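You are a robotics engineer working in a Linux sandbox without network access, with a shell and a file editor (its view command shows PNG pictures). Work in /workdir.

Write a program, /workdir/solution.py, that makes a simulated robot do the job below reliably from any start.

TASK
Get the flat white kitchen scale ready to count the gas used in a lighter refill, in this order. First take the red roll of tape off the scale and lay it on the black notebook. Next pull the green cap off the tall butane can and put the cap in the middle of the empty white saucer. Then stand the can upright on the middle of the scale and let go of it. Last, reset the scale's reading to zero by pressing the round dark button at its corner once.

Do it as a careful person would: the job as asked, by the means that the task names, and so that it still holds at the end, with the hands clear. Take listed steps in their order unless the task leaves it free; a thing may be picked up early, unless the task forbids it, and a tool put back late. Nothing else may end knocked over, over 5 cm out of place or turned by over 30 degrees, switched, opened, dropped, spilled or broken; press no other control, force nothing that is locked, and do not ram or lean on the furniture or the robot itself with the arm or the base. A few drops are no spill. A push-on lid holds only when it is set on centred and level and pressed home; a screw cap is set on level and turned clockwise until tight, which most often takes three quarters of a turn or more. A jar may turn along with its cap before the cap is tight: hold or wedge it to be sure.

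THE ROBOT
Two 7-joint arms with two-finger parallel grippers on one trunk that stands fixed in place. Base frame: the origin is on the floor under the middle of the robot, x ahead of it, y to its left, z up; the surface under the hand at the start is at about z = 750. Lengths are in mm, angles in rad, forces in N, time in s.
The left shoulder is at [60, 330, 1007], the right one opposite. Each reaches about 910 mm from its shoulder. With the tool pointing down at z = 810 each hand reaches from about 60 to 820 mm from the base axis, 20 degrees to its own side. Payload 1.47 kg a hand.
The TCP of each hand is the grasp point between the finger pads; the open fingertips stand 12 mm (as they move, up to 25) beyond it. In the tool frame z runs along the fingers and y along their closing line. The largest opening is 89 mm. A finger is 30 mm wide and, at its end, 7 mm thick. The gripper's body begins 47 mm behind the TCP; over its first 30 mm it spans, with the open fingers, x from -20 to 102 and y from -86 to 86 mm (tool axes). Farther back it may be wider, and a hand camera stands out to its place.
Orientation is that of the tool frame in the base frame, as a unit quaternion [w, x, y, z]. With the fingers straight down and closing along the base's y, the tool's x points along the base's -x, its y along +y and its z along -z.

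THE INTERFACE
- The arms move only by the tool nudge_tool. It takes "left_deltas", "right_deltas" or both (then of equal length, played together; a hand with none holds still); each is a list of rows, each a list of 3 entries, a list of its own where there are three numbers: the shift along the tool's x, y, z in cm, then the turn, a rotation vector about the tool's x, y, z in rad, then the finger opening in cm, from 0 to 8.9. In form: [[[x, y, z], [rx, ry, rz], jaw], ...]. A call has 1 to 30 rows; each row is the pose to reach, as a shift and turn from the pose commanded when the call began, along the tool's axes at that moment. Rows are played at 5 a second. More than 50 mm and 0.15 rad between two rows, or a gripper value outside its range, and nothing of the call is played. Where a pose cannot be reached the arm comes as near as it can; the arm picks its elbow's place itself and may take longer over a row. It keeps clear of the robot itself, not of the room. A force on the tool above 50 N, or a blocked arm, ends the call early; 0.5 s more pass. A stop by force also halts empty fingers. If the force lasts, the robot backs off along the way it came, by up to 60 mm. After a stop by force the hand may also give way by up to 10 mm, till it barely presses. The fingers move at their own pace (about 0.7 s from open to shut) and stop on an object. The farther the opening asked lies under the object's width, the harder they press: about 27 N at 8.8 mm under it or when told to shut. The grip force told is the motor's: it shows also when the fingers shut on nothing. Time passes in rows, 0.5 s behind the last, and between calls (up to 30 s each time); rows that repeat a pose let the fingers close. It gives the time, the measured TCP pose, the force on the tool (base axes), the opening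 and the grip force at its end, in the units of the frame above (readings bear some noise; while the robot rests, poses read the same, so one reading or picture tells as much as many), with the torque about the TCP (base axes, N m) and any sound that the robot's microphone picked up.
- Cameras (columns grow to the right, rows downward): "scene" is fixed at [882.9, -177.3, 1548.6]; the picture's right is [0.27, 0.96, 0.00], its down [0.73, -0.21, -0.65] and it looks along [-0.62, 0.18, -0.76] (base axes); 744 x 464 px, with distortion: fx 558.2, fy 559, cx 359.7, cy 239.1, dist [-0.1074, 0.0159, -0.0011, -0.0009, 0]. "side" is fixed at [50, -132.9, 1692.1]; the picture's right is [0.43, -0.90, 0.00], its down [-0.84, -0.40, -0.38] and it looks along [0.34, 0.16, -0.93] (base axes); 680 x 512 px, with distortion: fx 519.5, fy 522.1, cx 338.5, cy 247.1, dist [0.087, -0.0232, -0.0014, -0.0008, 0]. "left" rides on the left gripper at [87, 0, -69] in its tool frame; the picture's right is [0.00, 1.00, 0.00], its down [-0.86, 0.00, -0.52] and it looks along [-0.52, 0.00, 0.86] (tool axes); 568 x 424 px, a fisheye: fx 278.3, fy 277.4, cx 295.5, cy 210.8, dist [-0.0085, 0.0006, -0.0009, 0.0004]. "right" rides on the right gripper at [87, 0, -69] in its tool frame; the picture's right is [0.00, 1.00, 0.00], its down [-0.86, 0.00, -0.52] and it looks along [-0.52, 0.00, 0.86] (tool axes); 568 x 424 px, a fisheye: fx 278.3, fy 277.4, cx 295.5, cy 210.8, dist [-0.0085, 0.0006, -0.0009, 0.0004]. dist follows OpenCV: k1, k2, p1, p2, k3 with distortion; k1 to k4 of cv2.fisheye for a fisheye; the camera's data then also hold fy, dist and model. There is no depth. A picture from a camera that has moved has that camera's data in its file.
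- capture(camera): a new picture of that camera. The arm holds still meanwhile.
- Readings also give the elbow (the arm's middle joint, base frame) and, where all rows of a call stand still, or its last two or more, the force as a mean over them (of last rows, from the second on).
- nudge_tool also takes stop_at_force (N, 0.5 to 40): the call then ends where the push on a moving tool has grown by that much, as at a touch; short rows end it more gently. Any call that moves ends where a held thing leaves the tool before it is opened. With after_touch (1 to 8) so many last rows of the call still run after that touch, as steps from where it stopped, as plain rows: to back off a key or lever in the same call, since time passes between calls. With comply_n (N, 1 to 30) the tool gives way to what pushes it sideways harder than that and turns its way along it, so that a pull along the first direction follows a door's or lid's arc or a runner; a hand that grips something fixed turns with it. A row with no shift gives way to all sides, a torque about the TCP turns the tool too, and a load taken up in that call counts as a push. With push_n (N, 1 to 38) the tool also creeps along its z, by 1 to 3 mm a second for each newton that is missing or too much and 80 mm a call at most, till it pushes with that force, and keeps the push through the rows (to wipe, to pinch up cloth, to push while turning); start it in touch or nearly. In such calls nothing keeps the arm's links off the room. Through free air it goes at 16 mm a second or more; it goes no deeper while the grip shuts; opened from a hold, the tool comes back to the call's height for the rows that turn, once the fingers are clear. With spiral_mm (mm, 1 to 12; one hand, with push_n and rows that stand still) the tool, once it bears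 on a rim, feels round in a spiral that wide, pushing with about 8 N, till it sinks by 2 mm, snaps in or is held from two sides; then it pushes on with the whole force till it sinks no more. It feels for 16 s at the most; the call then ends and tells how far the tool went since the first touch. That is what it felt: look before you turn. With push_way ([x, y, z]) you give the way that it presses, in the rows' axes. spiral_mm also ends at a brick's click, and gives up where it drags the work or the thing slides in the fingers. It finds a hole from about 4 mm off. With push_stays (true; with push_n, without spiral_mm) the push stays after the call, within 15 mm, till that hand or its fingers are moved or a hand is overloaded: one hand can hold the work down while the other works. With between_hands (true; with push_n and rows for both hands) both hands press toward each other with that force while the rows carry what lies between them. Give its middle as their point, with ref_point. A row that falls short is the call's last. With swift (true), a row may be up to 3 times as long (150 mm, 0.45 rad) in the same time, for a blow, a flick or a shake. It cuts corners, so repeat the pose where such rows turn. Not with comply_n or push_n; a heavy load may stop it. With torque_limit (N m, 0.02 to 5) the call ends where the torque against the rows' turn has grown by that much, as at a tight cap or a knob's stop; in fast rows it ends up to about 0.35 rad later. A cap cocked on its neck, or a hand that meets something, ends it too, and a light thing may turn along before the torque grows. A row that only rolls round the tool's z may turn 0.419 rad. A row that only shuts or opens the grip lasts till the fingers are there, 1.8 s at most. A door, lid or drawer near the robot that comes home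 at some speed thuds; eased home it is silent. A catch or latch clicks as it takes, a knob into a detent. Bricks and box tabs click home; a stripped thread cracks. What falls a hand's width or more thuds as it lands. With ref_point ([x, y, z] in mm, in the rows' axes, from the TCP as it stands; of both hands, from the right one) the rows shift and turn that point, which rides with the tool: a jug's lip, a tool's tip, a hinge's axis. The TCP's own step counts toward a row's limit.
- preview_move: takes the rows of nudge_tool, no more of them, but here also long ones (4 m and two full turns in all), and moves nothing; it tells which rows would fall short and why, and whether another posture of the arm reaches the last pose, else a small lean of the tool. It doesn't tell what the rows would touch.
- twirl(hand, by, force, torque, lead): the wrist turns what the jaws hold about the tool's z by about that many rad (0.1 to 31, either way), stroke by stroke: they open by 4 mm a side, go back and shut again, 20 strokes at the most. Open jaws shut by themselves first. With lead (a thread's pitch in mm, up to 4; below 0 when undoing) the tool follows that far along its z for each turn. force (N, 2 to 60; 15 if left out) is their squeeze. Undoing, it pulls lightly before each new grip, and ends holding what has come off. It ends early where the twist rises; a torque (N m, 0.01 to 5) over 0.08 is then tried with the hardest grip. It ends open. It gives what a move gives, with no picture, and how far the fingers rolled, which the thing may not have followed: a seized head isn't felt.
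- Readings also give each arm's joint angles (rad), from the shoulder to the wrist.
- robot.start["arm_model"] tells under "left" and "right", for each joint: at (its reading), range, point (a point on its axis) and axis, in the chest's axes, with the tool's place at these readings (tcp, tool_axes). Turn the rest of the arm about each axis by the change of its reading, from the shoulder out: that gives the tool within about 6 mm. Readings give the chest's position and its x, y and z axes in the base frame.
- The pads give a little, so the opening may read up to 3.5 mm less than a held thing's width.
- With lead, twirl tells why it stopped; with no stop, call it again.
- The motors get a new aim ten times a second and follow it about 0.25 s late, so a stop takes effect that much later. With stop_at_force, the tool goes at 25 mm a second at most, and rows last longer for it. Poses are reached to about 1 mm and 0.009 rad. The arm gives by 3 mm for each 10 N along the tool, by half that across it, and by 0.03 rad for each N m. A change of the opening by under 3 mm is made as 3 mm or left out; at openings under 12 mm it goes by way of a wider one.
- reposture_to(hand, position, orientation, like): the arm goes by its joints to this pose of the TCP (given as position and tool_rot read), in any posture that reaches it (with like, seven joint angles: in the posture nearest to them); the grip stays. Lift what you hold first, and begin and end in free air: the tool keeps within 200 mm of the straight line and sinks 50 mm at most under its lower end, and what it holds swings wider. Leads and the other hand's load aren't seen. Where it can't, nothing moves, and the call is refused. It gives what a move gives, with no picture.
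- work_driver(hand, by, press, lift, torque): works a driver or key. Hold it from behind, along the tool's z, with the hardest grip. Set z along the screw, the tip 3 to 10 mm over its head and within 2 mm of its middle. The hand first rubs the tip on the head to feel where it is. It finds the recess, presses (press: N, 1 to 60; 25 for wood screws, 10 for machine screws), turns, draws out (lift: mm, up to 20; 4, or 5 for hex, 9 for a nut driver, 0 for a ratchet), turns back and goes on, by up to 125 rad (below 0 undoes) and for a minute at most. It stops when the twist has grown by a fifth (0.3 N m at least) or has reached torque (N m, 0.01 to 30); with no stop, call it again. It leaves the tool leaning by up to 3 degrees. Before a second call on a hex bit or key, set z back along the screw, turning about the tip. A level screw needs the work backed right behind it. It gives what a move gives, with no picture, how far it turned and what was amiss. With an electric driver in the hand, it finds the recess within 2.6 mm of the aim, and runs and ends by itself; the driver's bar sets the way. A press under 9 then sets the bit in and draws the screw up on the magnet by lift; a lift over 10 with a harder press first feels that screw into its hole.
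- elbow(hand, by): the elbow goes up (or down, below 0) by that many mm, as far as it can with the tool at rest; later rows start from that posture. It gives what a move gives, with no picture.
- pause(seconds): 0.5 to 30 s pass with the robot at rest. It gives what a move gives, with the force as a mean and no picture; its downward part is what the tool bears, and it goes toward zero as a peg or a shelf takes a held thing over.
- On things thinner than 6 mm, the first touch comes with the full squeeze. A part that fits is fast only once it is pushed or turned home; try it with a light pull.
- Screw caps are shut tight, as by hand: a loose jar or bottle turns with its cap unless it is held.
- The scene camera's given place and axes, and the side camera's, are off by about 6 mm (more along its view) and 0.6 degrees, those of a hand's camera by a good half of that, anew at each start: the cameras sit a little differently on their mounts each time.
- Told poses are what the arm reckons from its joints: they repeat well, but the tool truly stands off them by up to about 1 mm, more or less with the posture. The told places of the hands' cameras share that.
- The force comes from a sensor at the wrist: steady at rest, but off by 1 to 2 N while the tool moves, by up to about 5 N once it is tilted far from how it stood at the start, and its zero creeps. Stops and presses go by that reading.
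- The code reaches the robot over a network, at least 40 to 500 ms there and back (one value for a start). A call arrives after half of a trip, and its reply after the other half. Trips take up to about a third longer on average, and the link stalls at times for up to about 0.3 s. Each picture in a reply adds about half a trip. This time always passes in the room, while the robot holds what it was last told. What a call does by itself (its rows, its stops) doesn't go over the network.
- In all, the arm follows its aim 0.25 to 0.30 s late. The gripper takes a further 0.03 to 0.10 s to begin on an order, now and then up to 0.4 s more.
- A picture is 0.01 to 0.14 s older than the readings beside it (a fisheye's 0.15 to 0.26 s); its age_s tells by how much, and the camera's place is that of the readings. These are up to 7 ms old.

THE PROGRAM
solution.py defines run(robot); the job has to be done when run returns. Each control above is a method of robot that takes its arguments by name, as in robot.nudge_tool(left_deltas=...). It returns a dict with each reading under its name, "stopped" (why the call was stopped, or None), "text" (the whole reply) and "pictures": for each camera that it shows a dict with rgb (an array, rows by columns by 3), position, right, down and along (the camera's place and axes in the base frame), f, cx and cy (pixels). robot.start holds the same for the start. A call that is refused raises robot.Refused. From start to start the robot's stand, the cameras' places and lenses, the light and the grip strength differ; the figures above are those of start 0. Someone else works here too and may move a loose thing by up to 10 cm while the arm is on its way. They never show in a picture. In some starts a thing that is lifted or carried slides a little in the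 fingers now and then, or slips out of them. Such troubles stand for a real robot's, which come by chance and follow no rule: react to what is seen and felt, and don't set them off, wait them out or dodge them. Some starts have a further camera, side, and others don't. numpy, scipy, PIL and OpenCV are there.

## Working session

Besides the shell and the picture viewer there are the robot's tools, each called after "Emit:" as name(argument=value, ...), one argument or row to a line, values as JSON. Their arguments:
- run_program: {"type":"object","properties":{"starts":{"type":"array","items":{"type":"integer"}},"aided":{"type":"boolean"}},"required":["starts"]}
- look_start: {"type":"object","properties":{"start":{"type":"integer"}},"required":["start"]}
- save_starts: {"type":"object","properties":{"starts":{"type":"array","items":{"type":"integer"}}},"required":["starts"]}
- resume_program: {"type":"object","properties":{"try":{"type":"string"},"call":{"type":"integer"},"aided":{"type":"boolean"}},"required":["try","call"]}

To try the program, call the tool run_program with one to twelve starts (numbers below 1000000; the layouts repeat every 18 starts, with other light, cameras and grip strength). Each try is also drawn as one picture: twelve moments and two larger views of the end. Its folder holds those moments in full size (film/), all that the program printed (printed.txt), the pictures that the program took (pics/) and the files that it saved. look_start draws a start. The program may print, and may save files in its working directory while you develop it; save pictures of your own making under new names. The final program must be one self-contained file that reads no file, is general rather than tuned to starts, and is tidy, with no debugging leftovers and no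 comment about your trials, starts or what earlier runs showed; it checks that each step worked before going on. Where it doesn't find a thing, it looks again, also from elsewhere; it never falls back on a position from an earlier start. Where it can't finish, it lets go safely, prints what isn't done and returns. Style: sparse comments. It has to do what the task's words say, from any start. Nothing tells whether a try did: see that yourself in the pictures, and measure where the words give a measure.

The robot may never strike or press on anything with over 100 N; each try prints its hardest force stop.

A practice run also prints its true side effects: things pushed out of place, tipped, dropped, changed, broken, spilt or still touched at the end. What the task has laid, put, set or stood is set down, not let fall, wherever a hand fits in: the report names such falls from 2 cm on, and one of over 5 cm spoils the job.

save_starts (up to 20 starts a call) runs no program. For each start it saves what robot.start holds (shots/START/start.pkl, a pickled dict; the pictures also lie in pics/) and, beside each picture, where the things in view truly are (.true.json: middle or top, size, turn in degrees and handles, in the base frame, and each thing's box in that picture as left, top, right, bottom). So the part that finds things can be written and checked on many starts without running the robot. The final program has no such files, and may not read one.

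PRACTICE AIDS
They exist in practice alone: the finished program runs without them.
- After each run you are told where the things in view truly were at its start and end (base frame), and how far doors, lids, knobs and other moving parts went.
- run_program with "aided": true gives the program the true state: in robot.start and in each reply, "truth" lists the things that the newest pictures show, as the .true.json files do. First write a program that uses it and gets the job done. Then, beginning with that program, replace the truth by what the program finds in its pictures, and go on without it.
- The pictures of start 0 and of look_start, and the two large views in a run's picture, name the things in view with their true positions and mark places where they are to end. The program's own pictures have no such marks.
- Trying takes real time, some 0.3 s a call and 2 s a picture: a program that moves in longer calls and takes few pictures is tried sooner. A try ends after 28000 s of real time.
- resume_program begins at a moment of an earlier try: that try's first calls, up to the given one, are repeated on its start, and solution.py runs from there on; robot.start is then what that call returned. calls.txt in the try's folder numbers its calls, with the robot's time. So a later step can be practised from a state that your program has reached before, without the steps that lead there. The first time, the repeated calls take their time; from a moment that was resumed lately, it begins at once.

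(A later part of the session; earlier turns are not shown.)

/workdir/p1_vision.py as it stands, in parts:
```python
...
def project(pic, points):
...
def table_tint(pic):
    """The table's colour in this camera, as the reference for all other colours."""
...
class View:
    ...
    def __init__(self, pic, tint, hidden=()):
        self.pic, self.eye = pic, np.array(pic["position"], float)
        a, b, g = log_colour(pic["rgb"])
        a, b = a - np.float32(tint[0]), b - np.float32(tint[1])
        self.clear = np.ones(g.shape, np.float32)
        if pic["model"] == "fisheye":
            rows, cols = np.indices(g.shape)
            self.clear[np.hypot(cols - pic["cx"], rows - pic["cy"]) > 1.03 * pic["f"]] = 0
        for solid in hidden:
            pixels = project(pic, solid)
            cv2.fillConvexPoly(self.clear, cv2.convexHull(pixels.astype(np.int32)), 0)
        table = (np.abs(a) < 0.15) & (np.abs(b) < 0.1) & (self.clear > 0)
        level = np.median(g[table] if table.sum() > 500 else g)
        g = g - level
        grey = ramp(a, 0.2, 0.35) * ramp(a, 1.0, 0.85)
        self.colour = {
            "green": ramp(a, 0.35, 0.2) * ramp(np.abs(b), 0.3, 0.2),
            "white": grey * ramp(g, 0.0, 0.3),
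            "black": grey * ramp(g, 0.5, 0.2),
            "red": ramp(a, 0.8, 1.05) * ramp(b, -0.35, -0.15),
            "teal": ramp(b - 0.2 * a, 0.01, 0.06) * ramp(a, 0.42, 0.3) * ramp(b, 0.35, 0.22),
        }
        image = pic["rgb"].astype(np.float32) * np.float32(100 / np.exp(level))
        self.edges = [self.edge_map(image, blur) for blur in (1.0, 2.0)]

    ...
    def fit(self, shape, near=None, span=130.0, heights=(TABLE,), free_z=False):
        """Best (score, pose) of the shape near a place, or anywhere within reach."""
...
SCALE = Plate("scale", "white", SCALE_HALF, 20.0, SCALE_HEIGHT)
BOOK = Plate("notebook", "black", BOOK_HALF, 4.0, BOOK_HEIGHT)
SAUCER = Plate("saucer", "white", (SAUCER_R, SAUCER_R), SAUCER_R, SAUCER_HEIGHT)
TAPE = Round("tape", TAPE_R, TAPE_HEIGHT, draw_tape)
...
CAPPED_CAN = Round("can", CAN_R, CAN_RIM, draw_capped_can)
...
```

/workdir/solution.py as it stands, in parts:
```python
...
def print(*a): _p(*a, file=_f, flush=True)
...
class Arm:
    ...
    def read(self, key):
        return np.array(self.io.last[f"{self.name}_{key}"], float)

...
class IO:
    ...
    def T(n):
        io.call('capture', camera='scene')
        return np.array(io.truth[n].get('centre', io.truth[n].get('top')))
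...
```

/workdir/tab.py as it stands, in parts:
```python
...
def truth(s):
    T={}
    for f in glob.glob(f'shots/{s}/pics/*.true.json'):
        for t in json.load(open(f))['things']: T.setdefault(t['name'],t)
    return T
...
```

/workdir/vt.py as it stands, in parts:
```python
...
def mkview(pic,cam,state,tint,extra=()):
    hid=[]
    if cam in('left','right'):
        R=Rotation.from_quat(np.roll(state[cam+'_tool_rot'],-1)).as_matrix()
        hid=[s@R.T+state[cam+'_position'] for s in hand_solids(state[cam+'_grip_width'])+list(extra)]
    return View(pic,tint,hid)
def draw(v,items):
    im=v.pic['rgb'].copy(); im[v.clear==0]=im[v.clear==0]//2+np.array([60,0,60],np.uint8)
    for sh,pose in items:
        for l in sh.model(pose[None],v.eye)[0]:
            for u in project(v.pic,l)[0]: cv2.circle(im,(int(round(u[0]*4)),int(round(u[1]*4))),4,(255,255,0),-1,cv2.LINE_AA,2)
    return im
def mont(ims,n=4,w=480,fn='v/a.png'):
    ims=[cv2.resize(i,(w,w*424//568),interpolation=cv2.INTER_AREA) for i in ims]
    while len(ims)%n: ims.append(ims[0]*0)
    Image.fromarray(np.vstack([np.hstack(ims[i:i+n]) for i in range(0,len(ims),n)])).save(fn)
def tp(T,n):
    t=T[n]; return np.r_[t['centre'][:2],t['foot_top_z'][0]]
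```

```bash
cd /workdir && cat vt.py t1.py tab.py && cat solution.py && cat kin.py
```

```text
import pickle,sys,time,numpy as np,cv2
from PIL import Image
exec(open('p1_vision.py').read())
np.set_printoptions(suppress=True,linewidth=200,precision=2)
def mkview(pic,cam,state,tint,extra=()):
    hid=[]
    if cam in('left','right'):
        R=Rotation.from_quat(np.roll(state[cam+'_tool_rot'],-1)).as_matrix()
        hid=[s@R.T+state[cam+'_position'] for s in hand_solids(state[cam+'_grip_width'])+list(extra)]
    return View(pic,tint,hid)
def draw(v,items):
    im=v.pic['rgb'].copy(); im[v.clear==0]=im[v.clear==0]//2+np.array([60,0,60],np.uint8)
    for sh,pose in items:
        for l in sh.model(pose[None],v.eye)[0]:
            for u in project(v.pic,l)[0]: cv2.circle(im,(int(round(u[0]*4)),int(round(u[1]*4))),4,(255,255,0),-1,cv2.LINE_AA,2)
    return im
def mont(ims,n=4,w=480,fn='v/a.png'):
    ims=[cv2.resize(i,(w,w*424//568),interpolation=cv2.INTER_AREA) for i in ims]
    while len(ims)%n: ims.append(ims[0]*0)
    Image.fromarray(np.vstack([np.hstack(ims[i:i+n]) for i in range(0,len(ims),n)])).save(fn)
def tp(T,n):
    t=T[n]; return np.r_[t['centre'][:2],t['foot_top_z'][0]]
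from vt import *
from tab import truth
res={}
for s in range(int(sys.argv[1]),int(sys.argv[2])):
    st=pickle.load(open(f'shots/{s}/start.pkl','rb')); T=truth(s)
    y=T['insulating tape']['centre'][1]
    for cam in ('right','left','scene'):
        pic=st['pictures'][cam]; v=mkview(pic,cam,st,table_tint(pic))
        for sh,tr,h in ((SCALE,[400,y],750),(BOOK,[380,y-303.5],750),(SAUCER,[410,y+250],750),(TAPE,[418,y],768),(CAPPED_CAN,[619,y+8],750)):
            t=time.time(); sc,p=v.fit(sh,heights=(h,))
            res.setdefault((cam,sh.name),[]).append((s,sc,np.linalg.norm(p[:2]-tr),time.time()-t))
for k,r in res.items():
    r=np.array(r); ok=r[:,2]<25
    print(k,'ok',ok.sum(),'/',len(r),'score',np.percentile(r[ok,1],[0,25,50,100]) if ok.any() else '','err',np.percentile(r[ok,2],[50,100]) if ok.any() else '','t %.1f'%r[:,3].mean(),'bad',[(int(a),round(float(b),2)) for a,b in r[~ok,:2]])
import json,glob,pickle,sys,os
names=['insulating tape','notebook','butane can','can cap','kitchen scale','kitchen scale pan','kitchen scale tare button','parts saucer']
def truth(s):
    T={}
    for f in glob.glob(f'shots/{s}/pics/*.true.json'):
        for t in json.load(open(f))['things']: T.setdefault(t['name'],t)
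    return T
if __name__=='__main__':
  for s in sorted(int(x) for x in os.listdir('shots')):
    T=truth(s); st=pickle.load(open(f'shots/{s}/start.pkl','rb'))
    print('==',s,st['left_position'],st['right_position'],st['chest position'],list(st['pictures']),st['pictures']['scene']['position'], st['left_tool_rot'])
    for n in names:
        t=T.get(n)
        if t: print('   ',n,t.get('centre',t.get('top')),t.get('size'),t.get('yaw'),t.get('tilt'),t.get('foot_top_z'))
        else: print('   ',n,None)
    print('    other',[k for k in T if k not in names])
import numpy as np
np.set_printoptions(suppress=True)
from scipy.spatial.transform import Rotation as Rot

import pickle
_f = open('log.txt', 'w')
_p = print
def print(*a): _p(*a, file=_f, flush=True)
DATA = []
UP = np.array([0.0, 0.0, 1.0])


def tool(az, dip):
    az, dip = np.radians([az, dip])
    z = np.array([np.cos(az) * np.cos(dip), np.sin(az) * np.cos(dip), -np.sin(dip)])
    x = np.array([np.cos(az) * np.sin(dip), np.sin(az) * np.sin(dip), np.cos(dip)])
    return np.c_[x, np.cross(z, x), z]


class Arm:
    def __init__(self, io, name):
        self.io, self.name, self.jaw = io, name, 89.0

    def read(self, key):
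        return np.array(self.io.last[f"{self.name}_{key}"], float)

    pos = property(lambda s: s.read("position"))
    rot = property(lambda s: Rot.from_quat(np.roll(s.read("tool_rot"), -1)).as_matrix())

    def go(self, pos=None, rot=None, jaw=None, step=35.0, turn=0.12, **kw):
        p0, r0 = self.pos, self.rot
        pos = p0 if pos is None else np.array(pos, float)
        rot = r0 if rot is None else rot
        if jaw is not None:
            self.jaw = jaw
        d = r0.T @ (pos - p0)
        w = Rot.from_matrix(r0.T @ rot).as_rotvec()
        n = int(np.ceil(max(np.linalg.norm(d) / step, np.linalg.norm(w) / turn, 1)))
        n = min(n, 30)
        rows = [[list(d * s / 10), list(w * s), self.jaw / 10] for s in np.arange(1, n + 1) / n]
        r = self.io.call("nudge_tool", **{self.name + "_deltas": rows}, **kw)
        print(self.name, 'to', pos.round(1), 'err', (self.pos - pos).round(1), Rot.from_matrix(rot.T @ self.rot).as_rotvec().round(3),
              'F', self.read('contact_force'), 'w', self.read('grip_width'), self.read('grip_force'), 'q', self.read('joint angles').round(2), r['stopped'], list(r['pictures']), r['time_s'])
        return r


class IO:
    def __init__(self, robot):
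        self.robot, self.last = robot, dict(robot.start)
        self.truth = {t['name']: t for t in robot.start['truth']['things']} if isinstance(robot.start['truth'], dict) else {t['name']: t for t in robot.start['truth']}

    def call(self, name, **kw):
        r = getattr(self.robot, name)(**kw)
        self.last.update(r)
        tr = r.get('truth') or []
        if isinstance(tr, dict): tr = tr['things']
        for t in tr:
            o = self.truth.get(t['name'])
            if t['name'] in ('insulating tape', 'notebook', 'butane can', 'can cap', 'kitchen scale', 'parts saucer') and o and np.abs(np.array(o['centre']) - t['centre']).max() > 2:
                print('   MOVED', t['name'], o['centre'], t['centre'], t['yaw'], t['tilt'], self.last['time_s'])
            self.truth[t['name']] = t
        if name == 'capture':
            DATA.append(dict(cam=kw['camera'], pic=r['pictures'][kw['camera']], truth=dict(self.truth), seen=[t['name'] for t in tr], state={k: v for k, v in self.last.items() if k.startswith(('left_', 'right_'))}))
        elif 'heard' in r['text']: print('   HEARD', r['text'].split('heard')[1])
        return r


def run(robot):
    try:
        run1(robot)
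    finally:
        pickle.dump(DATA, open('data.pkl', 'wb'))


def run1(robot):
    io = IO(robot)
    L, R = Arm(io, 'left'), Arm(io, 'right')
    def T(n):
        io.call('capture', camera='scene')
        return np.array(io.truth[n].get('centre', io.truth[n].get('top')))
    D = tool(180, 90)
    t = T('insulating tape')
    L.go([400, t[1] + 280, 1080], D)
    r = R.go([t[0], t[1], 900], D)
    
    r = io.call('capture', camera='right')
    t = T('insulating tape')
    R.go([t[0], t[1], 830], D)
    io.call('capture', camera='right')
    R.go([t[0], t[1], 791], D, stop_at_force=8)
    r = R.go(jaw=55)
    R.go(R.pos + UP * 20, D)
    io.call('capture', camera='right')
    n = T('notebook')
    R.go([n[0], n[1], 811], D)
    io.call('capture', camera='right')
    r = R.go([n[0], n[1], 775], D, stop_at_force=4, step=3)
    R.go(jaw=89)
    R.go([n[0], n[1], 950], D)
    io.call('capture', camera='right')
    c = T('butane can')
    L.go([c[0] - 30, c[1], 1060], D)
    io.call('capture', camera='left')
    L.go([c[0] - 100, c[1] + 200, 1060], D)
    L.go(None, tool(300, 90))
    L.go(None, tool(60, 90))
    io.call('capture', camera='left')
    az = np.degrees(np.arctan2(c[1] + 330, c[0] - 60)) + 45
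    G = tool(az, 6)
    u = tool(az, 0)[:, 2]
    R.go([450, c[1] - 250, 1000], tool(90, 90))
    R.go(np.r_[c[:2], 950] - u * 140, G)
    io.call('capture', camera='right')
    R.go(np.r_[c[:2], 850] - u * 100, G)
    io.call('capture', camera='right')
    c = T('butane can')
    R.go(np.r_[c[:2], 850] - u * 50, G)
    io.call('capture', camera='right')
    R.go(np.r_[c[:2], 850], G, stop_at_force=5)
    io.call('capture', camera='right')
    R.go(jaw=0)
    io.call('capture', camera='right')
    C = tool(az, 90)
    k = T('can cap')
    L.go([k[0], k[1], 1030], C)
    io.call('capture', camera='left')
    L.go([k[0], k[1], 960], C)
    io.call('capture', camera='left')
    r = L.go([k[0], k[1], 919], C, stop_at_force=5)
    io.call('capture', camera='left')
    io.call('capture', camera='right')
    r = L.go(jaw=44)
    T('can cap')
    for i in range(8):
        r = io.call('nudge_tool', left_deltas=[[[0, 0, -0.5], [0, 0, 0], L.jaw / 10]])
        T('can cap')
        print(L.pos, L.read('contact_force'), L.read('grip_width'), L.read('grip_force'), R.pos, R.read('contact_force'), r['stopped'], io.truth['can cap']['foot_top_z'], io.truth['butane can']['foot_top_z'])
    L.go(L.pos + UP * 20, C)
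    io.call('capture', camera='left')
    io.call('capture', camera='right')
    s = T('parts saucer')
    L.go([s[0], s[1], L.pos[2]], C)
    io.call('capture', camera='left')
    L.go([s[0], s[1], 820], C)
    io.call('capture', camera='left')
    r = L.go([s[0], s[1], 770], C, stop_at_force=4, step=3)
    L.go(jaw=70)
    L.go([s[0], s[1], 950], C)
    io.call('capture', camera='left')
    p = T('kitchen scale pan')
    R.go(R.pos + UP * 32, G)
    io.call('capture', camera='right')
    az = np.degrees(np.arctan2(p[1] + 330, p[0] - 60)) + 45
    G = tool(az, 6)
    u = tool(az, 0)[:, 2]
    R.go([p[0], p[1], R.pos[2]], G, step=20)
    io.call('capture', camera='right')
    r = R.go([p[0], p[1], 855], G, stop_at_force=4, step=3)
    R.go(jaw=89)
    R.go(R.pos - u * 100 + UP * 20, G)
    io.call('capture', camera='right')
    R.go(R.pos - u * 60 + UP * 100, G)
    b = T('kitchen scale tare button')
    L.go([b[0] + 60, b[1] + 250, 1020], tool(0, 90), jaw=0)
    L.go(None, tool(270, 90), jaw=0)
    L.go([b[0] - 20, b[1] + 150, 1020], D, jaw=0)
    L.go([b[0], b[1], 1020], D, jaw=0)
    io.call('capture', camera='left')
    L.go([b[0], b[1], 850], D, jaw=0)
    io.call('capture', camera='left')
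    L.go([b[0], b[1], 810], D, jaw=0)
    io.call('capture', camera='left')
    r = L.go([b[0], b[1], 785], D, stop_at_force=6, step=2)
    T('kitchen scale tare button'); print(io.truth['kitchen scale tare button'])
    L.go([b[0], b[1], 850], D, jaw=0)
    io.call('capture', camera='left')
    L.go([b[0], b[1], 1020], D, jaw=0)
    io.call('capture', camera='left')
    T('can cap')
import numpy as np,pickle
from scipy.spatial.transform import Rotation as Rot
st=pickle.load(open('shots/0/start.pkl','rb'))
def fk(hand,q,pts=False):
    m=st['arm_model'][hand]; R=np.eye(3); t=np.zeros(3); P=[];A=[]
    for a,p,q0,qi in zip(m['axis'],m['point'],m['at'],q):
        a=np.array(a);p=np.array(p)
        P.append(R@p+t+[0,0,1007]);A.append(R@a)
        Ri=Rot.from_rotvec(a*(qi-q0)).as_matrix(); t=t+R@(p-Ri@p); R=R@Ri
    pos=R@np.array(m['tcp'])+t+[0,0,1007]; Rt=R@np.array(m['tool_axes']).T
    return (pos,Rt,np.array(P),np.array(A)) if pts else (pos,Rt)
def ik(hand,q,pos,R,n=60):
    q=np.array(q,float); rg=np.array(st['arm_model'][hand]['range'])
    for _ in range(n):
        p,Rt,P,A=fk(hand,q,True)
        e=np.r_[(pos-p)/300,Rot.from_matrix(R@Rt.T).as_rotvec()]
        if np.abs(e).max()<1e-4:break
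        J=np.vstack([np.cross(A,p-P).T/300,A.T])
        dq=J.T@np.linalg.solve(J@J.T+1e-3*np.eye(6),e)
        q=np.clip(q+dq*min(1,0.2/np.abs(dq).max()),rg[:,0],rg[:,1])
    return q,np.abs(e).max()
def tool(az,dip,camup=True):
    az,dip=np.radians([az,dip])
    z=np.array([np.cos(az)*np.cos(dip),np.sin(az)*np.cos(dip),-np.sin(dip)])
    x=np.array([np.cos(az)*np.sin(dip),np.sin(az)*np.sin(dip),np.cos(dip)])*(1 if camup else -1)
    return np.c_[x,np.cross(z,x),z]
def path(hand,q,poses):
    for pos,R in poses:
        p0,R0=fk(hand,q); rv=Rot.from_matrix(R0.T@R).as_rotvec()
        for s in np.linspace(0,1,20)[1:]:
            q,e=ik(hand,q,p0+(np.array(pos)-p0)*s,R0@Rot.from_rotvec(rv*s).as_matrix())
        print(pos,np.round(q,2),round(e,4),'elbow',fk(hand,q,True)[2][3].round(),'wrist',fk(hand,q,True)[2][5].round())
    return q
if __name__=='__main__':
  for y in (0,100):
    for az,dip in ((45,30),(60,30),(30,30),(45,20)):
        print(y,az,dip)
        path('right',st['right_joint angles'],[([400,y-250,950],tool(0,90,False)),([400,y-250,950],tool(-90,90,False)),([400,y-250,950],tool(az,90)),([500,y-120,900],tool(az,dip)),([619,y+8,830],tool(az,dip)),([418,y,850],tool(az,dip)),([418-60,y-60,900],tool(az,dip))])
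```

```bash
cd /workdir && cat > t2.py <<'E'
from vt import *
from tab import truth
ims=[]
for s in (0,1,2,3):
    st=pickle.load(open(f'shots/{s}/start.pkl','rb')); T=truth(s)
    y=T['insulating tape']['centre'][1]
    for cam in ('right','left'):
        pic=st['pictures'][cam]; v=mkview(pic,cam,st,table_tint(pic))
        it=[(sh,np.r_[tr,h,yw]) for sh,tr,h,yw in ((SCALE,[400,y],750,0),(BOOK,[380,y-303.5],750,np.pi/2*0),(SAUCER,[410,y+250],750,0),(TAPE,[418,y],768,0),(CAPPED_CAN,[619,y+8],750,0))]
        ims.append(draw(v,it))
mont(ims,4,480)
E
python t2.py
```

```text
(no output)
```

View /workdir/v/a.png

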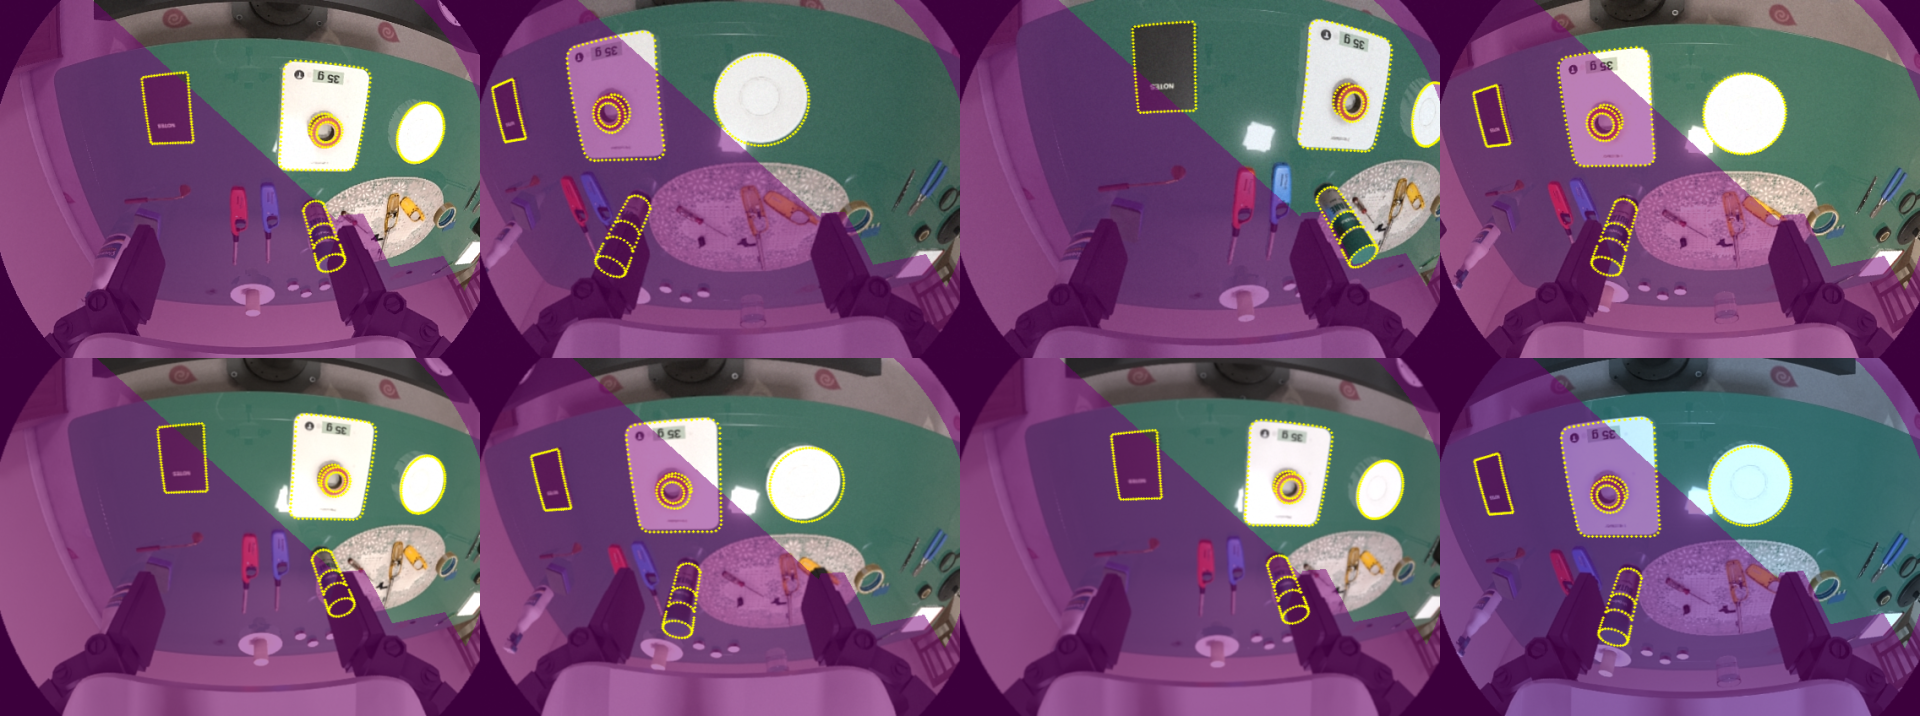

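```bash
cd /workdir && python - <<'E'
s=open('p1_vision.py').read()
s=s.replace("""            pixels = project(pic, solid)
            cv2.fillConvexPoly(self.clear, cv2.convexHull(pixels.astype(np.int32)), 0)
""","""            pixels = project(pic, solid)
            pixels = pixels[pixels[:, 0] > -1000].astype(np.int32)
            if len(pixels):
                cv2.fillConvexPoly(self.clear, cv2.convexHull(pixels), 0)
""")
open('p1_vision.py','w').write(s)
E
python t2.py; python t1.py 0 20
```

```text
('right', 'scale') ok 20 / 20 score [0.77 0.87 0.9  0.96] err [3.47 8.21] t 0.4 bad []
('right', 'notebook') ok 20 / 20 score [0.79 0.81 0.84 0.86] err [4.06 7.02] t 0.4 bad []
('right', 'saucer') ok 20 / 20 score [0.62 0.92 0.94 0.96] err [ 5.7  10.82] t 0.0 bad []
('right', 'tape') ok 20 / 20 score [0.74 0.77 0.78 0.81] err [3.48 7.81] t 0.3 bad []
('right', 'can') ok 14 / 20 score [0.2  0.29 0.41 0.66] err [4.83 9.49] t 0.3 bad [(4, 0.24), (5, 0.24), (8, 0.23), (9, 0.26), (13, 0.26), (14, 0.23)]
('left', 'scale') ok 20 / 20 score [0.7  0.9  0.92 0.96] err [4.06 7.51] t 0.4 bad []
('left', 'notebook') ok 19 / 20 score [0.78 0.82 0.85 0.88] err [ 5.53 12.95] t 0.4 bad [(12, 0.4)]
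('left', 'saucer') ok 20 / 20 score [0.81 0.82 0.83 0.95] err [3.5  8.78] t 0.0 bad []
('left', 'tape') ok 20 / 20 score [0.77 0.79 0.8  0.82] err [3.84 7.36] t 0.3 bad []
('left', 'can') ok 14 / 20 score [0.24 0.29 0.44 0.6 ] err [5.89 8.03] t 0.3 bad [(0, 0.25), (9, 0.22), (11, 0.25), (13, 0.42), (15, 0.29), (18, 0.22)]
('scene', 'scale') ok 19 / 20 score [0.75 0.88 0.93 0.95] err [ 8.66 16.31] t 0.4 bad [(12, 0.86)]
('scene', 'notebook') ok 18 / 20 score [0.64 0.71 0.76 0.85] err [10.53 22.72] t 0.4 bad [(6, 0.77), (12, 0.83)]
('scene', 'saucer') ok 20 / 20 score [0.81 0.9  0.93 0.95] err [ 8.04 23.46] t 0.0 bad []
('scene', 'tape') ok 19 / 20 score [0.65 0.76 0.79 0.83] err [ 8.96 15.43] t 0.3 bad [(12, 0.69)]
('scene', 'can') ok 20 / 20 score [0.45 0.55 0.58 0.64] err [10.17 24.94] t 0.3 bad []
```

View /workdir/v/a.png

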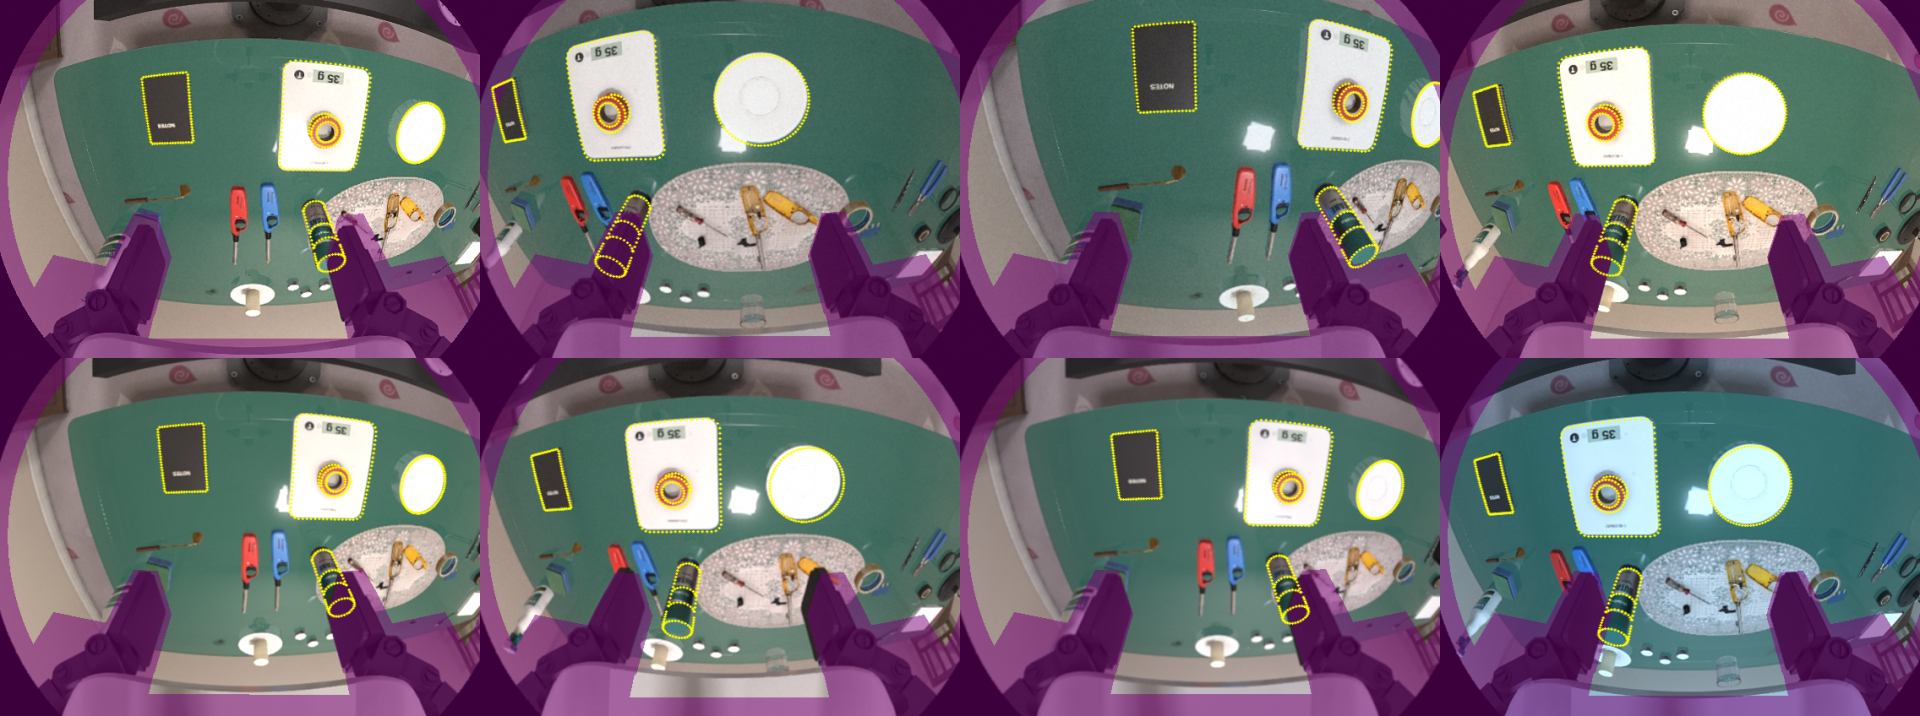

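```bash
cd /workdir && ls runs; cat > t3.py <<'E'
from vt import *
def load(s):
    D=pickle.load(open(f'runs/006_start{s}/data.pkl','rb'))
    st=pickle.load(open(f'shots/{s}/start.pkl','rb'))
    tints={c:table_tint(p) for c,p in st['pictures'].items()}
    return D,tints
NAME={'scale':'kitchen scale','notebook':'notebook','saucer':'parts saucer','tape':'insulating tape','cap':'can cap','can':'butane can'}
def test(idx,sh,starts=range(1,9),free=False,span=130,show=True,dz=(0,)):
    ims=[]
    for s in starts:
        D,tints=load(s); d=D[idx]; cam=d['cam']
        v=mkview(d['pic'],cam,d['state'],tints[cam]); tr=tp(d['truth'],NAME[sh.name])
        if sh is BOOK: tr=tr+[0,-3.5,0]
        t=time.time(); sc,p=v.fit(sh,near=tr[:2]+[2,3],span=span,heights=tr[2]+np.array(dz),free_z=free)
        print(idx,cam,sh.name,s,'score %.2f'%sc,'err',p[:3]-tr,'yaw %.1f'%np.degrees(p[3]),'t %.2f'%(time.time()-t))
        ims.append(draw(v,[(sh,p)]))
    return ims
if __name__=='__main__':
    ims=test(1,TAPE)+test(3,TAPE)+test(7,TAPE)+test(4,TAPE,free=True,span=20)
    mont(ims,8,240)
E
python t3.py
```

```text
003_start0
004_start0
005_start0
006_start1
006_start2
006_start3
006_start4
006_start5
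006_start6
006_start7
006_start8
1 right tape 1 score 0.81 err [-1.4 -1.4  0. ] yaw 0.0 t 0.05
1 right tape 2 score 0.79 err [-3.4 -3.   0. ] yaw 0.0 t 0.05
1 right tape 3 score 0.75 err [ 1.  -1.6  0. ] yaw 0.0 t 0.05
1 right tape 4 score 0.80 err [ 1.4 -1.   0. ] yaw 0.0 t 0.05
1 right tape 5 score 0.81 err [ 1.  -2.4  0. ] yaw 0.0 t 0.05
1 right tape 6 score 0.79 err [ 0.4 -1.   0. ] yaw 0.0 t 0.05
1 right tape 7 score 0.81 err [-4. -1.  0.] yaw 0.0 t 0.05
1 right tape 8 score 0.77 err [ 4.  -2.4  0. ] yaw 0.0 t 0.05
3 right tape 1 score 0.85 err [-1.  -2.4  0. ] yaw 0.0 t 0.05
3 right tape 2 score 0.72 err [-4.  -2.4  0. ] yaw 0.0 t 0.05
3 right tape 3 score 0.62 err [ 0.8 -1.6  0. ] yaw 0.0 t 0.05
3 right tape 4 score 0.83 err [ 1.4 -0.4  0. ] yaw 0.0 t 0.05
3 right tape 5 score 0.73 err [ 21.6 -12.    0. ] yaw 0.0 t 0.05
3 right tape 6 score 0.73 err [ 0.6 -1.   0. ] yaw 0.0 t 0.05
3 right tape 7 score 0.80 err [-4.4 -0.6  0. ] yaw 0.0 t 0.05
3 right tape 8 score 0.67 err [ 2.6 -1.6  0. ] yaw 0.0 t 0.05
7 right tape 1 score 0.72 err [-1.4 -2.6  0. ] yaw 0.0 t 0.05
7 right tape 2 score 0.73 err [-2.2 -3.   0. ] yaw 0.0 t 0.05
7 right tape 3 score 0.75 err [ 0.6 -1.6  0. ] yaw 0.0 t 0.05
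7 right tape 4 score 0.71 err [ 1.  -0.4  0. ] yaw 0.0 t 0.05
7 right tape 5 score 0.66 err [ 0.4 -7.6  0. ] yaw 0.0 t 0.05
7 right tape 6 score 0.72 err [-0.6 -0.4  0. ] yaw 0.0 t 0.05
7 right tape 7 score 0.71 err [-4.4 -0.6  0. ] yaw 0.0 t 0.05
7 right tape 8 score 0.72 err [ 4.4 -3.4  0. ] yaw 0.0 t 0.05
4 right tape 1 score 0.82 err [ 0.22 -1.35  0.27] yaw 0.0 t 0.05
4 right tape 2 score 0.83 err [-1.99 -2.53 -1.54] yaw 0.0 t 0.04
4 right tape 3 score 0.80 err [ 4.05 -1.32 -4.37] yaw 0.0 t 0.05
4 right tape 4 score 0.81 err [ 0.91 -0.39 -0.62] yaw 0.0 t 0.04
4 right tape 5 score 0.84 err [ 2.66 -1.59 -2.15] yaw 0.0 t 0.04
4 right tape 6 score 0.83 err [-0.54 -1.49  2.56] yaw 0.0 t 0.04
4 right tape 7 score 0.83 err [-3.23 -0.65 -1.52] yaw 0.0 t 0.04
4 right tape 8 score 0.80 err [ 5.6  -1.79 -3.81] yaw 0.0 t 0.05
```

```bash
cd /workdir && cat > t4.py <<'E'
from t3 import *
ims=[]
for i in (9,10,11,12,14,15): ims+=test(i,CAPPED_CAN)
mont(ims,8,240)
E
python t4.py
```

```text
9 left can 1 score 0.57 err [ 1.  -0.6  0. ] yaw 0.0 t 0.06
9 left can 2 score 0.50 err [-3.  -5.6  0. ] yaw 0.0 t 0.06
9 left can 3 score 0.53 err [-2. -2.  0.] yaw 0.0 t 0.06
9 left can 4 score 0.60 err [-2.  -3.4  0. ] yaw 0.0 t 0.06
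9 left can 5 score 0.52 err [-1.   4.6  0. ] yaw 0.0 t 0.06
9 left can 6 score 0.58 err [ 1. -3.  0.] yaw 0.0 t 0.06
9 left can 7 score 0.54 err [-0.4  3.   0. ] yaw 0.0 t 0.06
9 left can 8 score 0.57 err [ 3.  -6.6  0. ] yaw 0.0 t 0.06
10 left can 1 score 0.54 err [-2.6 -3.6  0. ] yaw 0.0 t 0.06
10 left can 2 score 0.50 err [-5.  9.  0.] yaw 0.0 t 0.06
10 left can 3 score 0.56 err [-1.   0.6  0. ] yaw 0.0 t 0.06
10 left can 4 score 0.60 err [ 2.4 -3.6  0. ] yaw 0.0 t 0.06
10 left can 5 score 0.57 err [ 3.6 -4.   0. ] yaw 0.0 t 0.06
10 left can 6 score 0.56 err [-3.6 -0.4  0. ] yaw 0.0 t 0.06
10 left can 7 score 0.57 err [ 4.8 -3.6  0. ] yaw 0.0 t 0.06
10 left can 8 score 0.53 err [-6.6  2.6  0. ] yaw 0.0 t 0.06
11 right can 1 score 0.64 err [-1.   3.2  0. ] yaw 0.0 t 0.06
11 right can 2 score 0.63 err [-1.4  5.   0. ] yaw 0.0 t 0.06
11 right can 3 score 0.57 err [1.  4.6 0. ] yaw 0.0 t 0.06
11 right can 4 score 0.53 err [-1.6 -1.   0. ] yaw 0.0 t 0.07
11 right can 5 score 0.59 err [-1.   2.4  0. ] yaw 0.0 t 0.07
11 right can 6 score 0.62 err [-1.  0.  0.] yaw 0.0 t 0.06
11 right can 7 score 0.65 err [-2.   6.6  0. ] yaw 0.0 t 0.06
11 right can 8 score 0.44 err [-2.4 -3.4  0. ] yaw 0.0 t 0.06
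12 right can 1 score 0.46 err [-0.6  3.   0. ] yaw 0.0 t 0.06
12 right can 2 score 0.41 err [-1.6  8.8  0. ] yaw 0.0 t 0.07
12 right can 3 score 0.41 err [1.4 5.4 0. ] yaw 0.0 t 0.07
12 right can 4 score 0.32 err [-2.6  0.   0. ] yaw 0.0 t 0.06
12 right can 5 score 0.47 err [-1.  4.  0.] yaw 0.0 t 0.06
12 right can 6 score 0.41 err [0.  2.8 0. ] yaw 0.0 t 0.06
12 right can 7 score 0.45 err [-1.   9.6  0. ] yaw 0.0 t 0.06
12 right can 8 score 0.29 err [-2.4  1.6  0. ] yaw 0.0 t 0.06
14 right can 1 score 0.46 err [-0.6  3.   0. ] yaw 0.0 t 0.06
14 right can 2 score 0.42 err [-1.   5.6  0. ] yaw 0.0 t 0.06
14 right can 3 score 0.39 err [1.4 4.4 0. ] yaw 0.0 t 0.06
14 right can 4 score 0.32 err [-2.  0.  0.] yaw 0.0 t 0.06
14 right can 5 score 0.51 err [-0.4  3.   0. ] yaw 0.0 t 0.07
14 right can 6 score 0.45 err [-1.  0.  0.] yaw 0.0 t 0.06
14 right can 7 score 0.46 err [-1.   6.6  0. ] yaw 0.0 t 0.06
14 right can 8 score 0.30 err [-1.4  3.2  0. ] yaw 0.0 t 0.07
15 right can 1 score 0.52 err [0.  0.6 0. ] yaw 0.0 t 0.06
15 right can 2 score 0.46 err [-2.   3.6  0. ] yaw 0.0 t 0.07
15 right can 3 score 0.43 err [1.4 4.  0. ] yaw 0.0 t 0.06
15 right can 4 score 0.37 err [-2.   0.4  0. ] yaw 0.0 t 0.06
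15 right can 5 score 0.51 err [-0.4  1.   0. ] yaw 0.0 t 0.06
15 right can 6 score 0.42 err [-0.4  3.   0. ] yaw 0.0 t 0.06
15 right can 7 score 0.51 err [-1.6  3.6  0. ] yaw 0.0 t 0.06
15 right can 8 score 0.37 err [-1.   2.6  0. ] yaw 0.0 t 0.06
```

View /workdir/v/a.png

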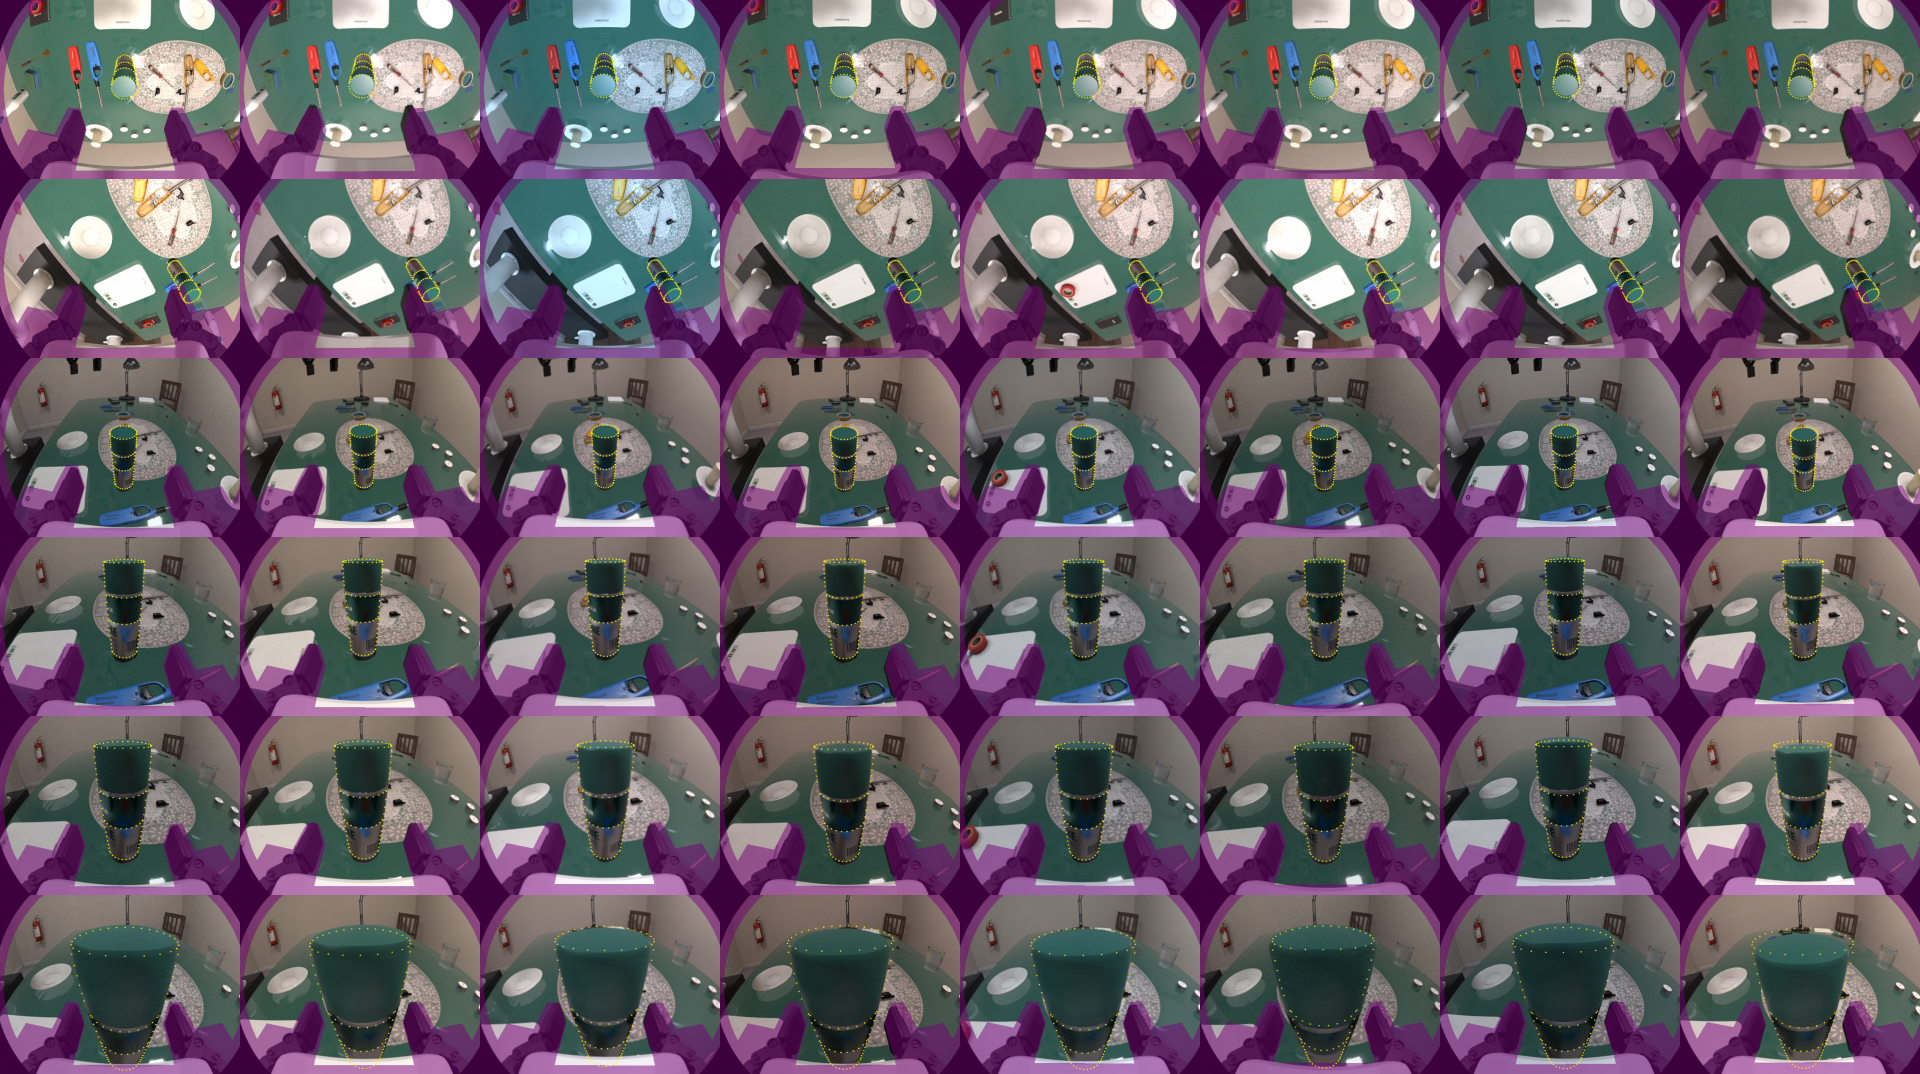

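```bash
cd /workdir && cat > t4.py <<'E'
from t3 import *
ims=[]
for i in (11,12,14,16): ims+=test(i,CAPPED_CAN,free=True,dz=(-4,0,4))
for i in (32,38): ims+=test(i,OPEN_TOP,free=True,span=12,dz=np.arange(-36,10,3))
mont(ims,8,240)
E
python t4.py
```

```text
11 right can 1 score 0.65 err [-0.45  5.11 -1.55] yaw 0.0 t 0.15
11 right can 2 score 0.64 err [-1.08  6.57 -1.59] yaw 0.0 t 0.15
11 right can 3 score 0.64 err [ 2.02  9.28 -4.34] yaw 0.0 t 0.15
11 right can 4 score 0.66 err [-0.98  4.49 -5.99] yaw 0.0 t 0.14
11 right can 5 score 0.64 err [-0.63  5.96 -3.85] yaw 0.0 t 0.14
11 right can 6 score 0.63 err [-0.16  2.52 -2.31] yaw 0.0 t 0.14
11 right can 7 score 0.65 err [-1.97  7.11 -0.58] yaw 0.0 t 0.14
11 right can 8 score 0.65 err [-1.34  8.06 -8.11] yaw 0.0 t 0.14
12 right can 1 score 0.47 err [-1.03  1.68  0.9 ] yaw 0.0 t 0.14
12 right can 2 score 0.45 err [-1.78 13.19 -3.27] yaw 0.0 t 0.14
12 right can 3 score 0.46 err [ 1.56  7.26 -1.5 ] yaw 0.0 t 0.14
12 right can 4 score 0.51 err [-1.69  3.97 -3.86] yaw 0.0 t 0.14
12 right can 5 score 0.49 err [-0.94 13.59 -5.75] yaw 0.0 t 0.14
12 right can 6 score 0.44 err [ 1.68  7.98 -3.74] yaw 0.0 t 0.14
12 right can 7 score 0.48 err [-0.79 11.5  -1.38] yaw 0.0 t 0.14
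12 right can 8 score 0.50 err [-1.46  5.84 -4.97] yaw 0.0 t 0.14
14 right can 1 score 0.49 err [-1.51  8.   -5.73] yaw 0.0 t 0.14
14 right can 2 score 0.46 err [-1.95 11.38 -5.96] yaw 0.0 t 0.14
14 right can 3 score 0.50 err [ 1.65  5.59 -1.7 ] yaw 0.0 t 0.14
14 right can 4 score 0.50 err [-1.51  1.86 -3.11] yaw 0.0 t 0.14
14 right can 5 score 0.48 err [-0.75 11.38 -9.08] yaw 0.0 t 0.14
14 right can 6 score 0.48 err [-1.28 -0.82  1.55] yaw 0.0 t 0.14
14 right can 7 score 0.48 err [-2.01 10.75 -3.32] yaw 0.0 t 0.15
14 right can 8 score 0.52 err [-0.92  4.74 -4.44] yaw 0.0 t 0.14
16 right can 1 score 0.54 err [-0.7   1.96  1.22] yaw 0.0 t 0.14
16 right can 2 score 0.52 err [-1.27  6.36  2.28] yaw 0.0 t 0.15
16 right can 3 score 0.54 err [ 1.65  4.91 -1.45] yaw 0.0 t 0.14
16 right can 4 score 0.56 err [-0.8   3.79 -2.96] yaw 0.0 t 0.15
16 right can 5 score 0.58 err [-0.98  3.99 -1.23] yaw 0.0 t 0.15
16 right can 6 score 0.52 err [-0.55 -0.85 -2.94] yaw 0.0 t 0.14
16 right can 7 score 0.49 err [-2.48  6.22 -4.14] yaw 0.0 t 0.14
16 right can 8 score 0.54 err [-0.5   6.11 -4.9 ] yaw 0.0 t 0.14
32 right can 1 score 0.59 err [-0.97  0.32  0.49] yaw 0.0 t 0.04
32 right can 2 score 0.62 err [-0.99  3.2   2.35] yaw 0.0 t 0.04
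32 right can 3 score 0.62 err [ 1.11  4.31 -1.79] yaw 0.0 t 0.04
32 right can 4 score 0.59 err [-1.35  1.47 -3.41] yaw 0.0 t 0.04
32 right can 5 score 0.58 err [-1.24  1.34 -0.45] yaw 0.0 t 0.04
32 right can 6 score 0.57 err [-1.46 -1.43  0.92] yaw 0.0 t 0.04
32 right can 7 score 0.63 err [-1.9   3.27  2.8 ] yaw 0.0 t 0.04
32 right can 8 score 0.60 err [-1.13  5.97 -6.55] yaw 0.0 t 0.04
38 right can 1 score 0.61 err [0.2  0.04 1.36] yaw 0.0 t 0.04
38 right can 2 score 0.65 err [-1.69  3.87  1.7 ] yaw 0.0 t 0.04
38 right can 3 score 0.63 err [ 0.79  5.85 -3.1 ] yaw 0.0 t 0.04
38 right can 4 score 0.64 err [-1.21  1.59 -2.4 ] yaw 0.0 t 0.04
38 right can 5 score 0.60 err [-0.56  5.94 -6.78] yaw 0.0 t 0.04
38 right can 6 score 0.60 err [-1.73 -1.25  1.6 ] yaw 0.0 t 0.04
38 right can 7 score 0.66 err [-1.78  4.29  2.72] yaw 0.0 t 0.04
38 right can 8 score 0.65 err [  0.68   9.44 -13.15] yaw 0.0 t 0.04
```

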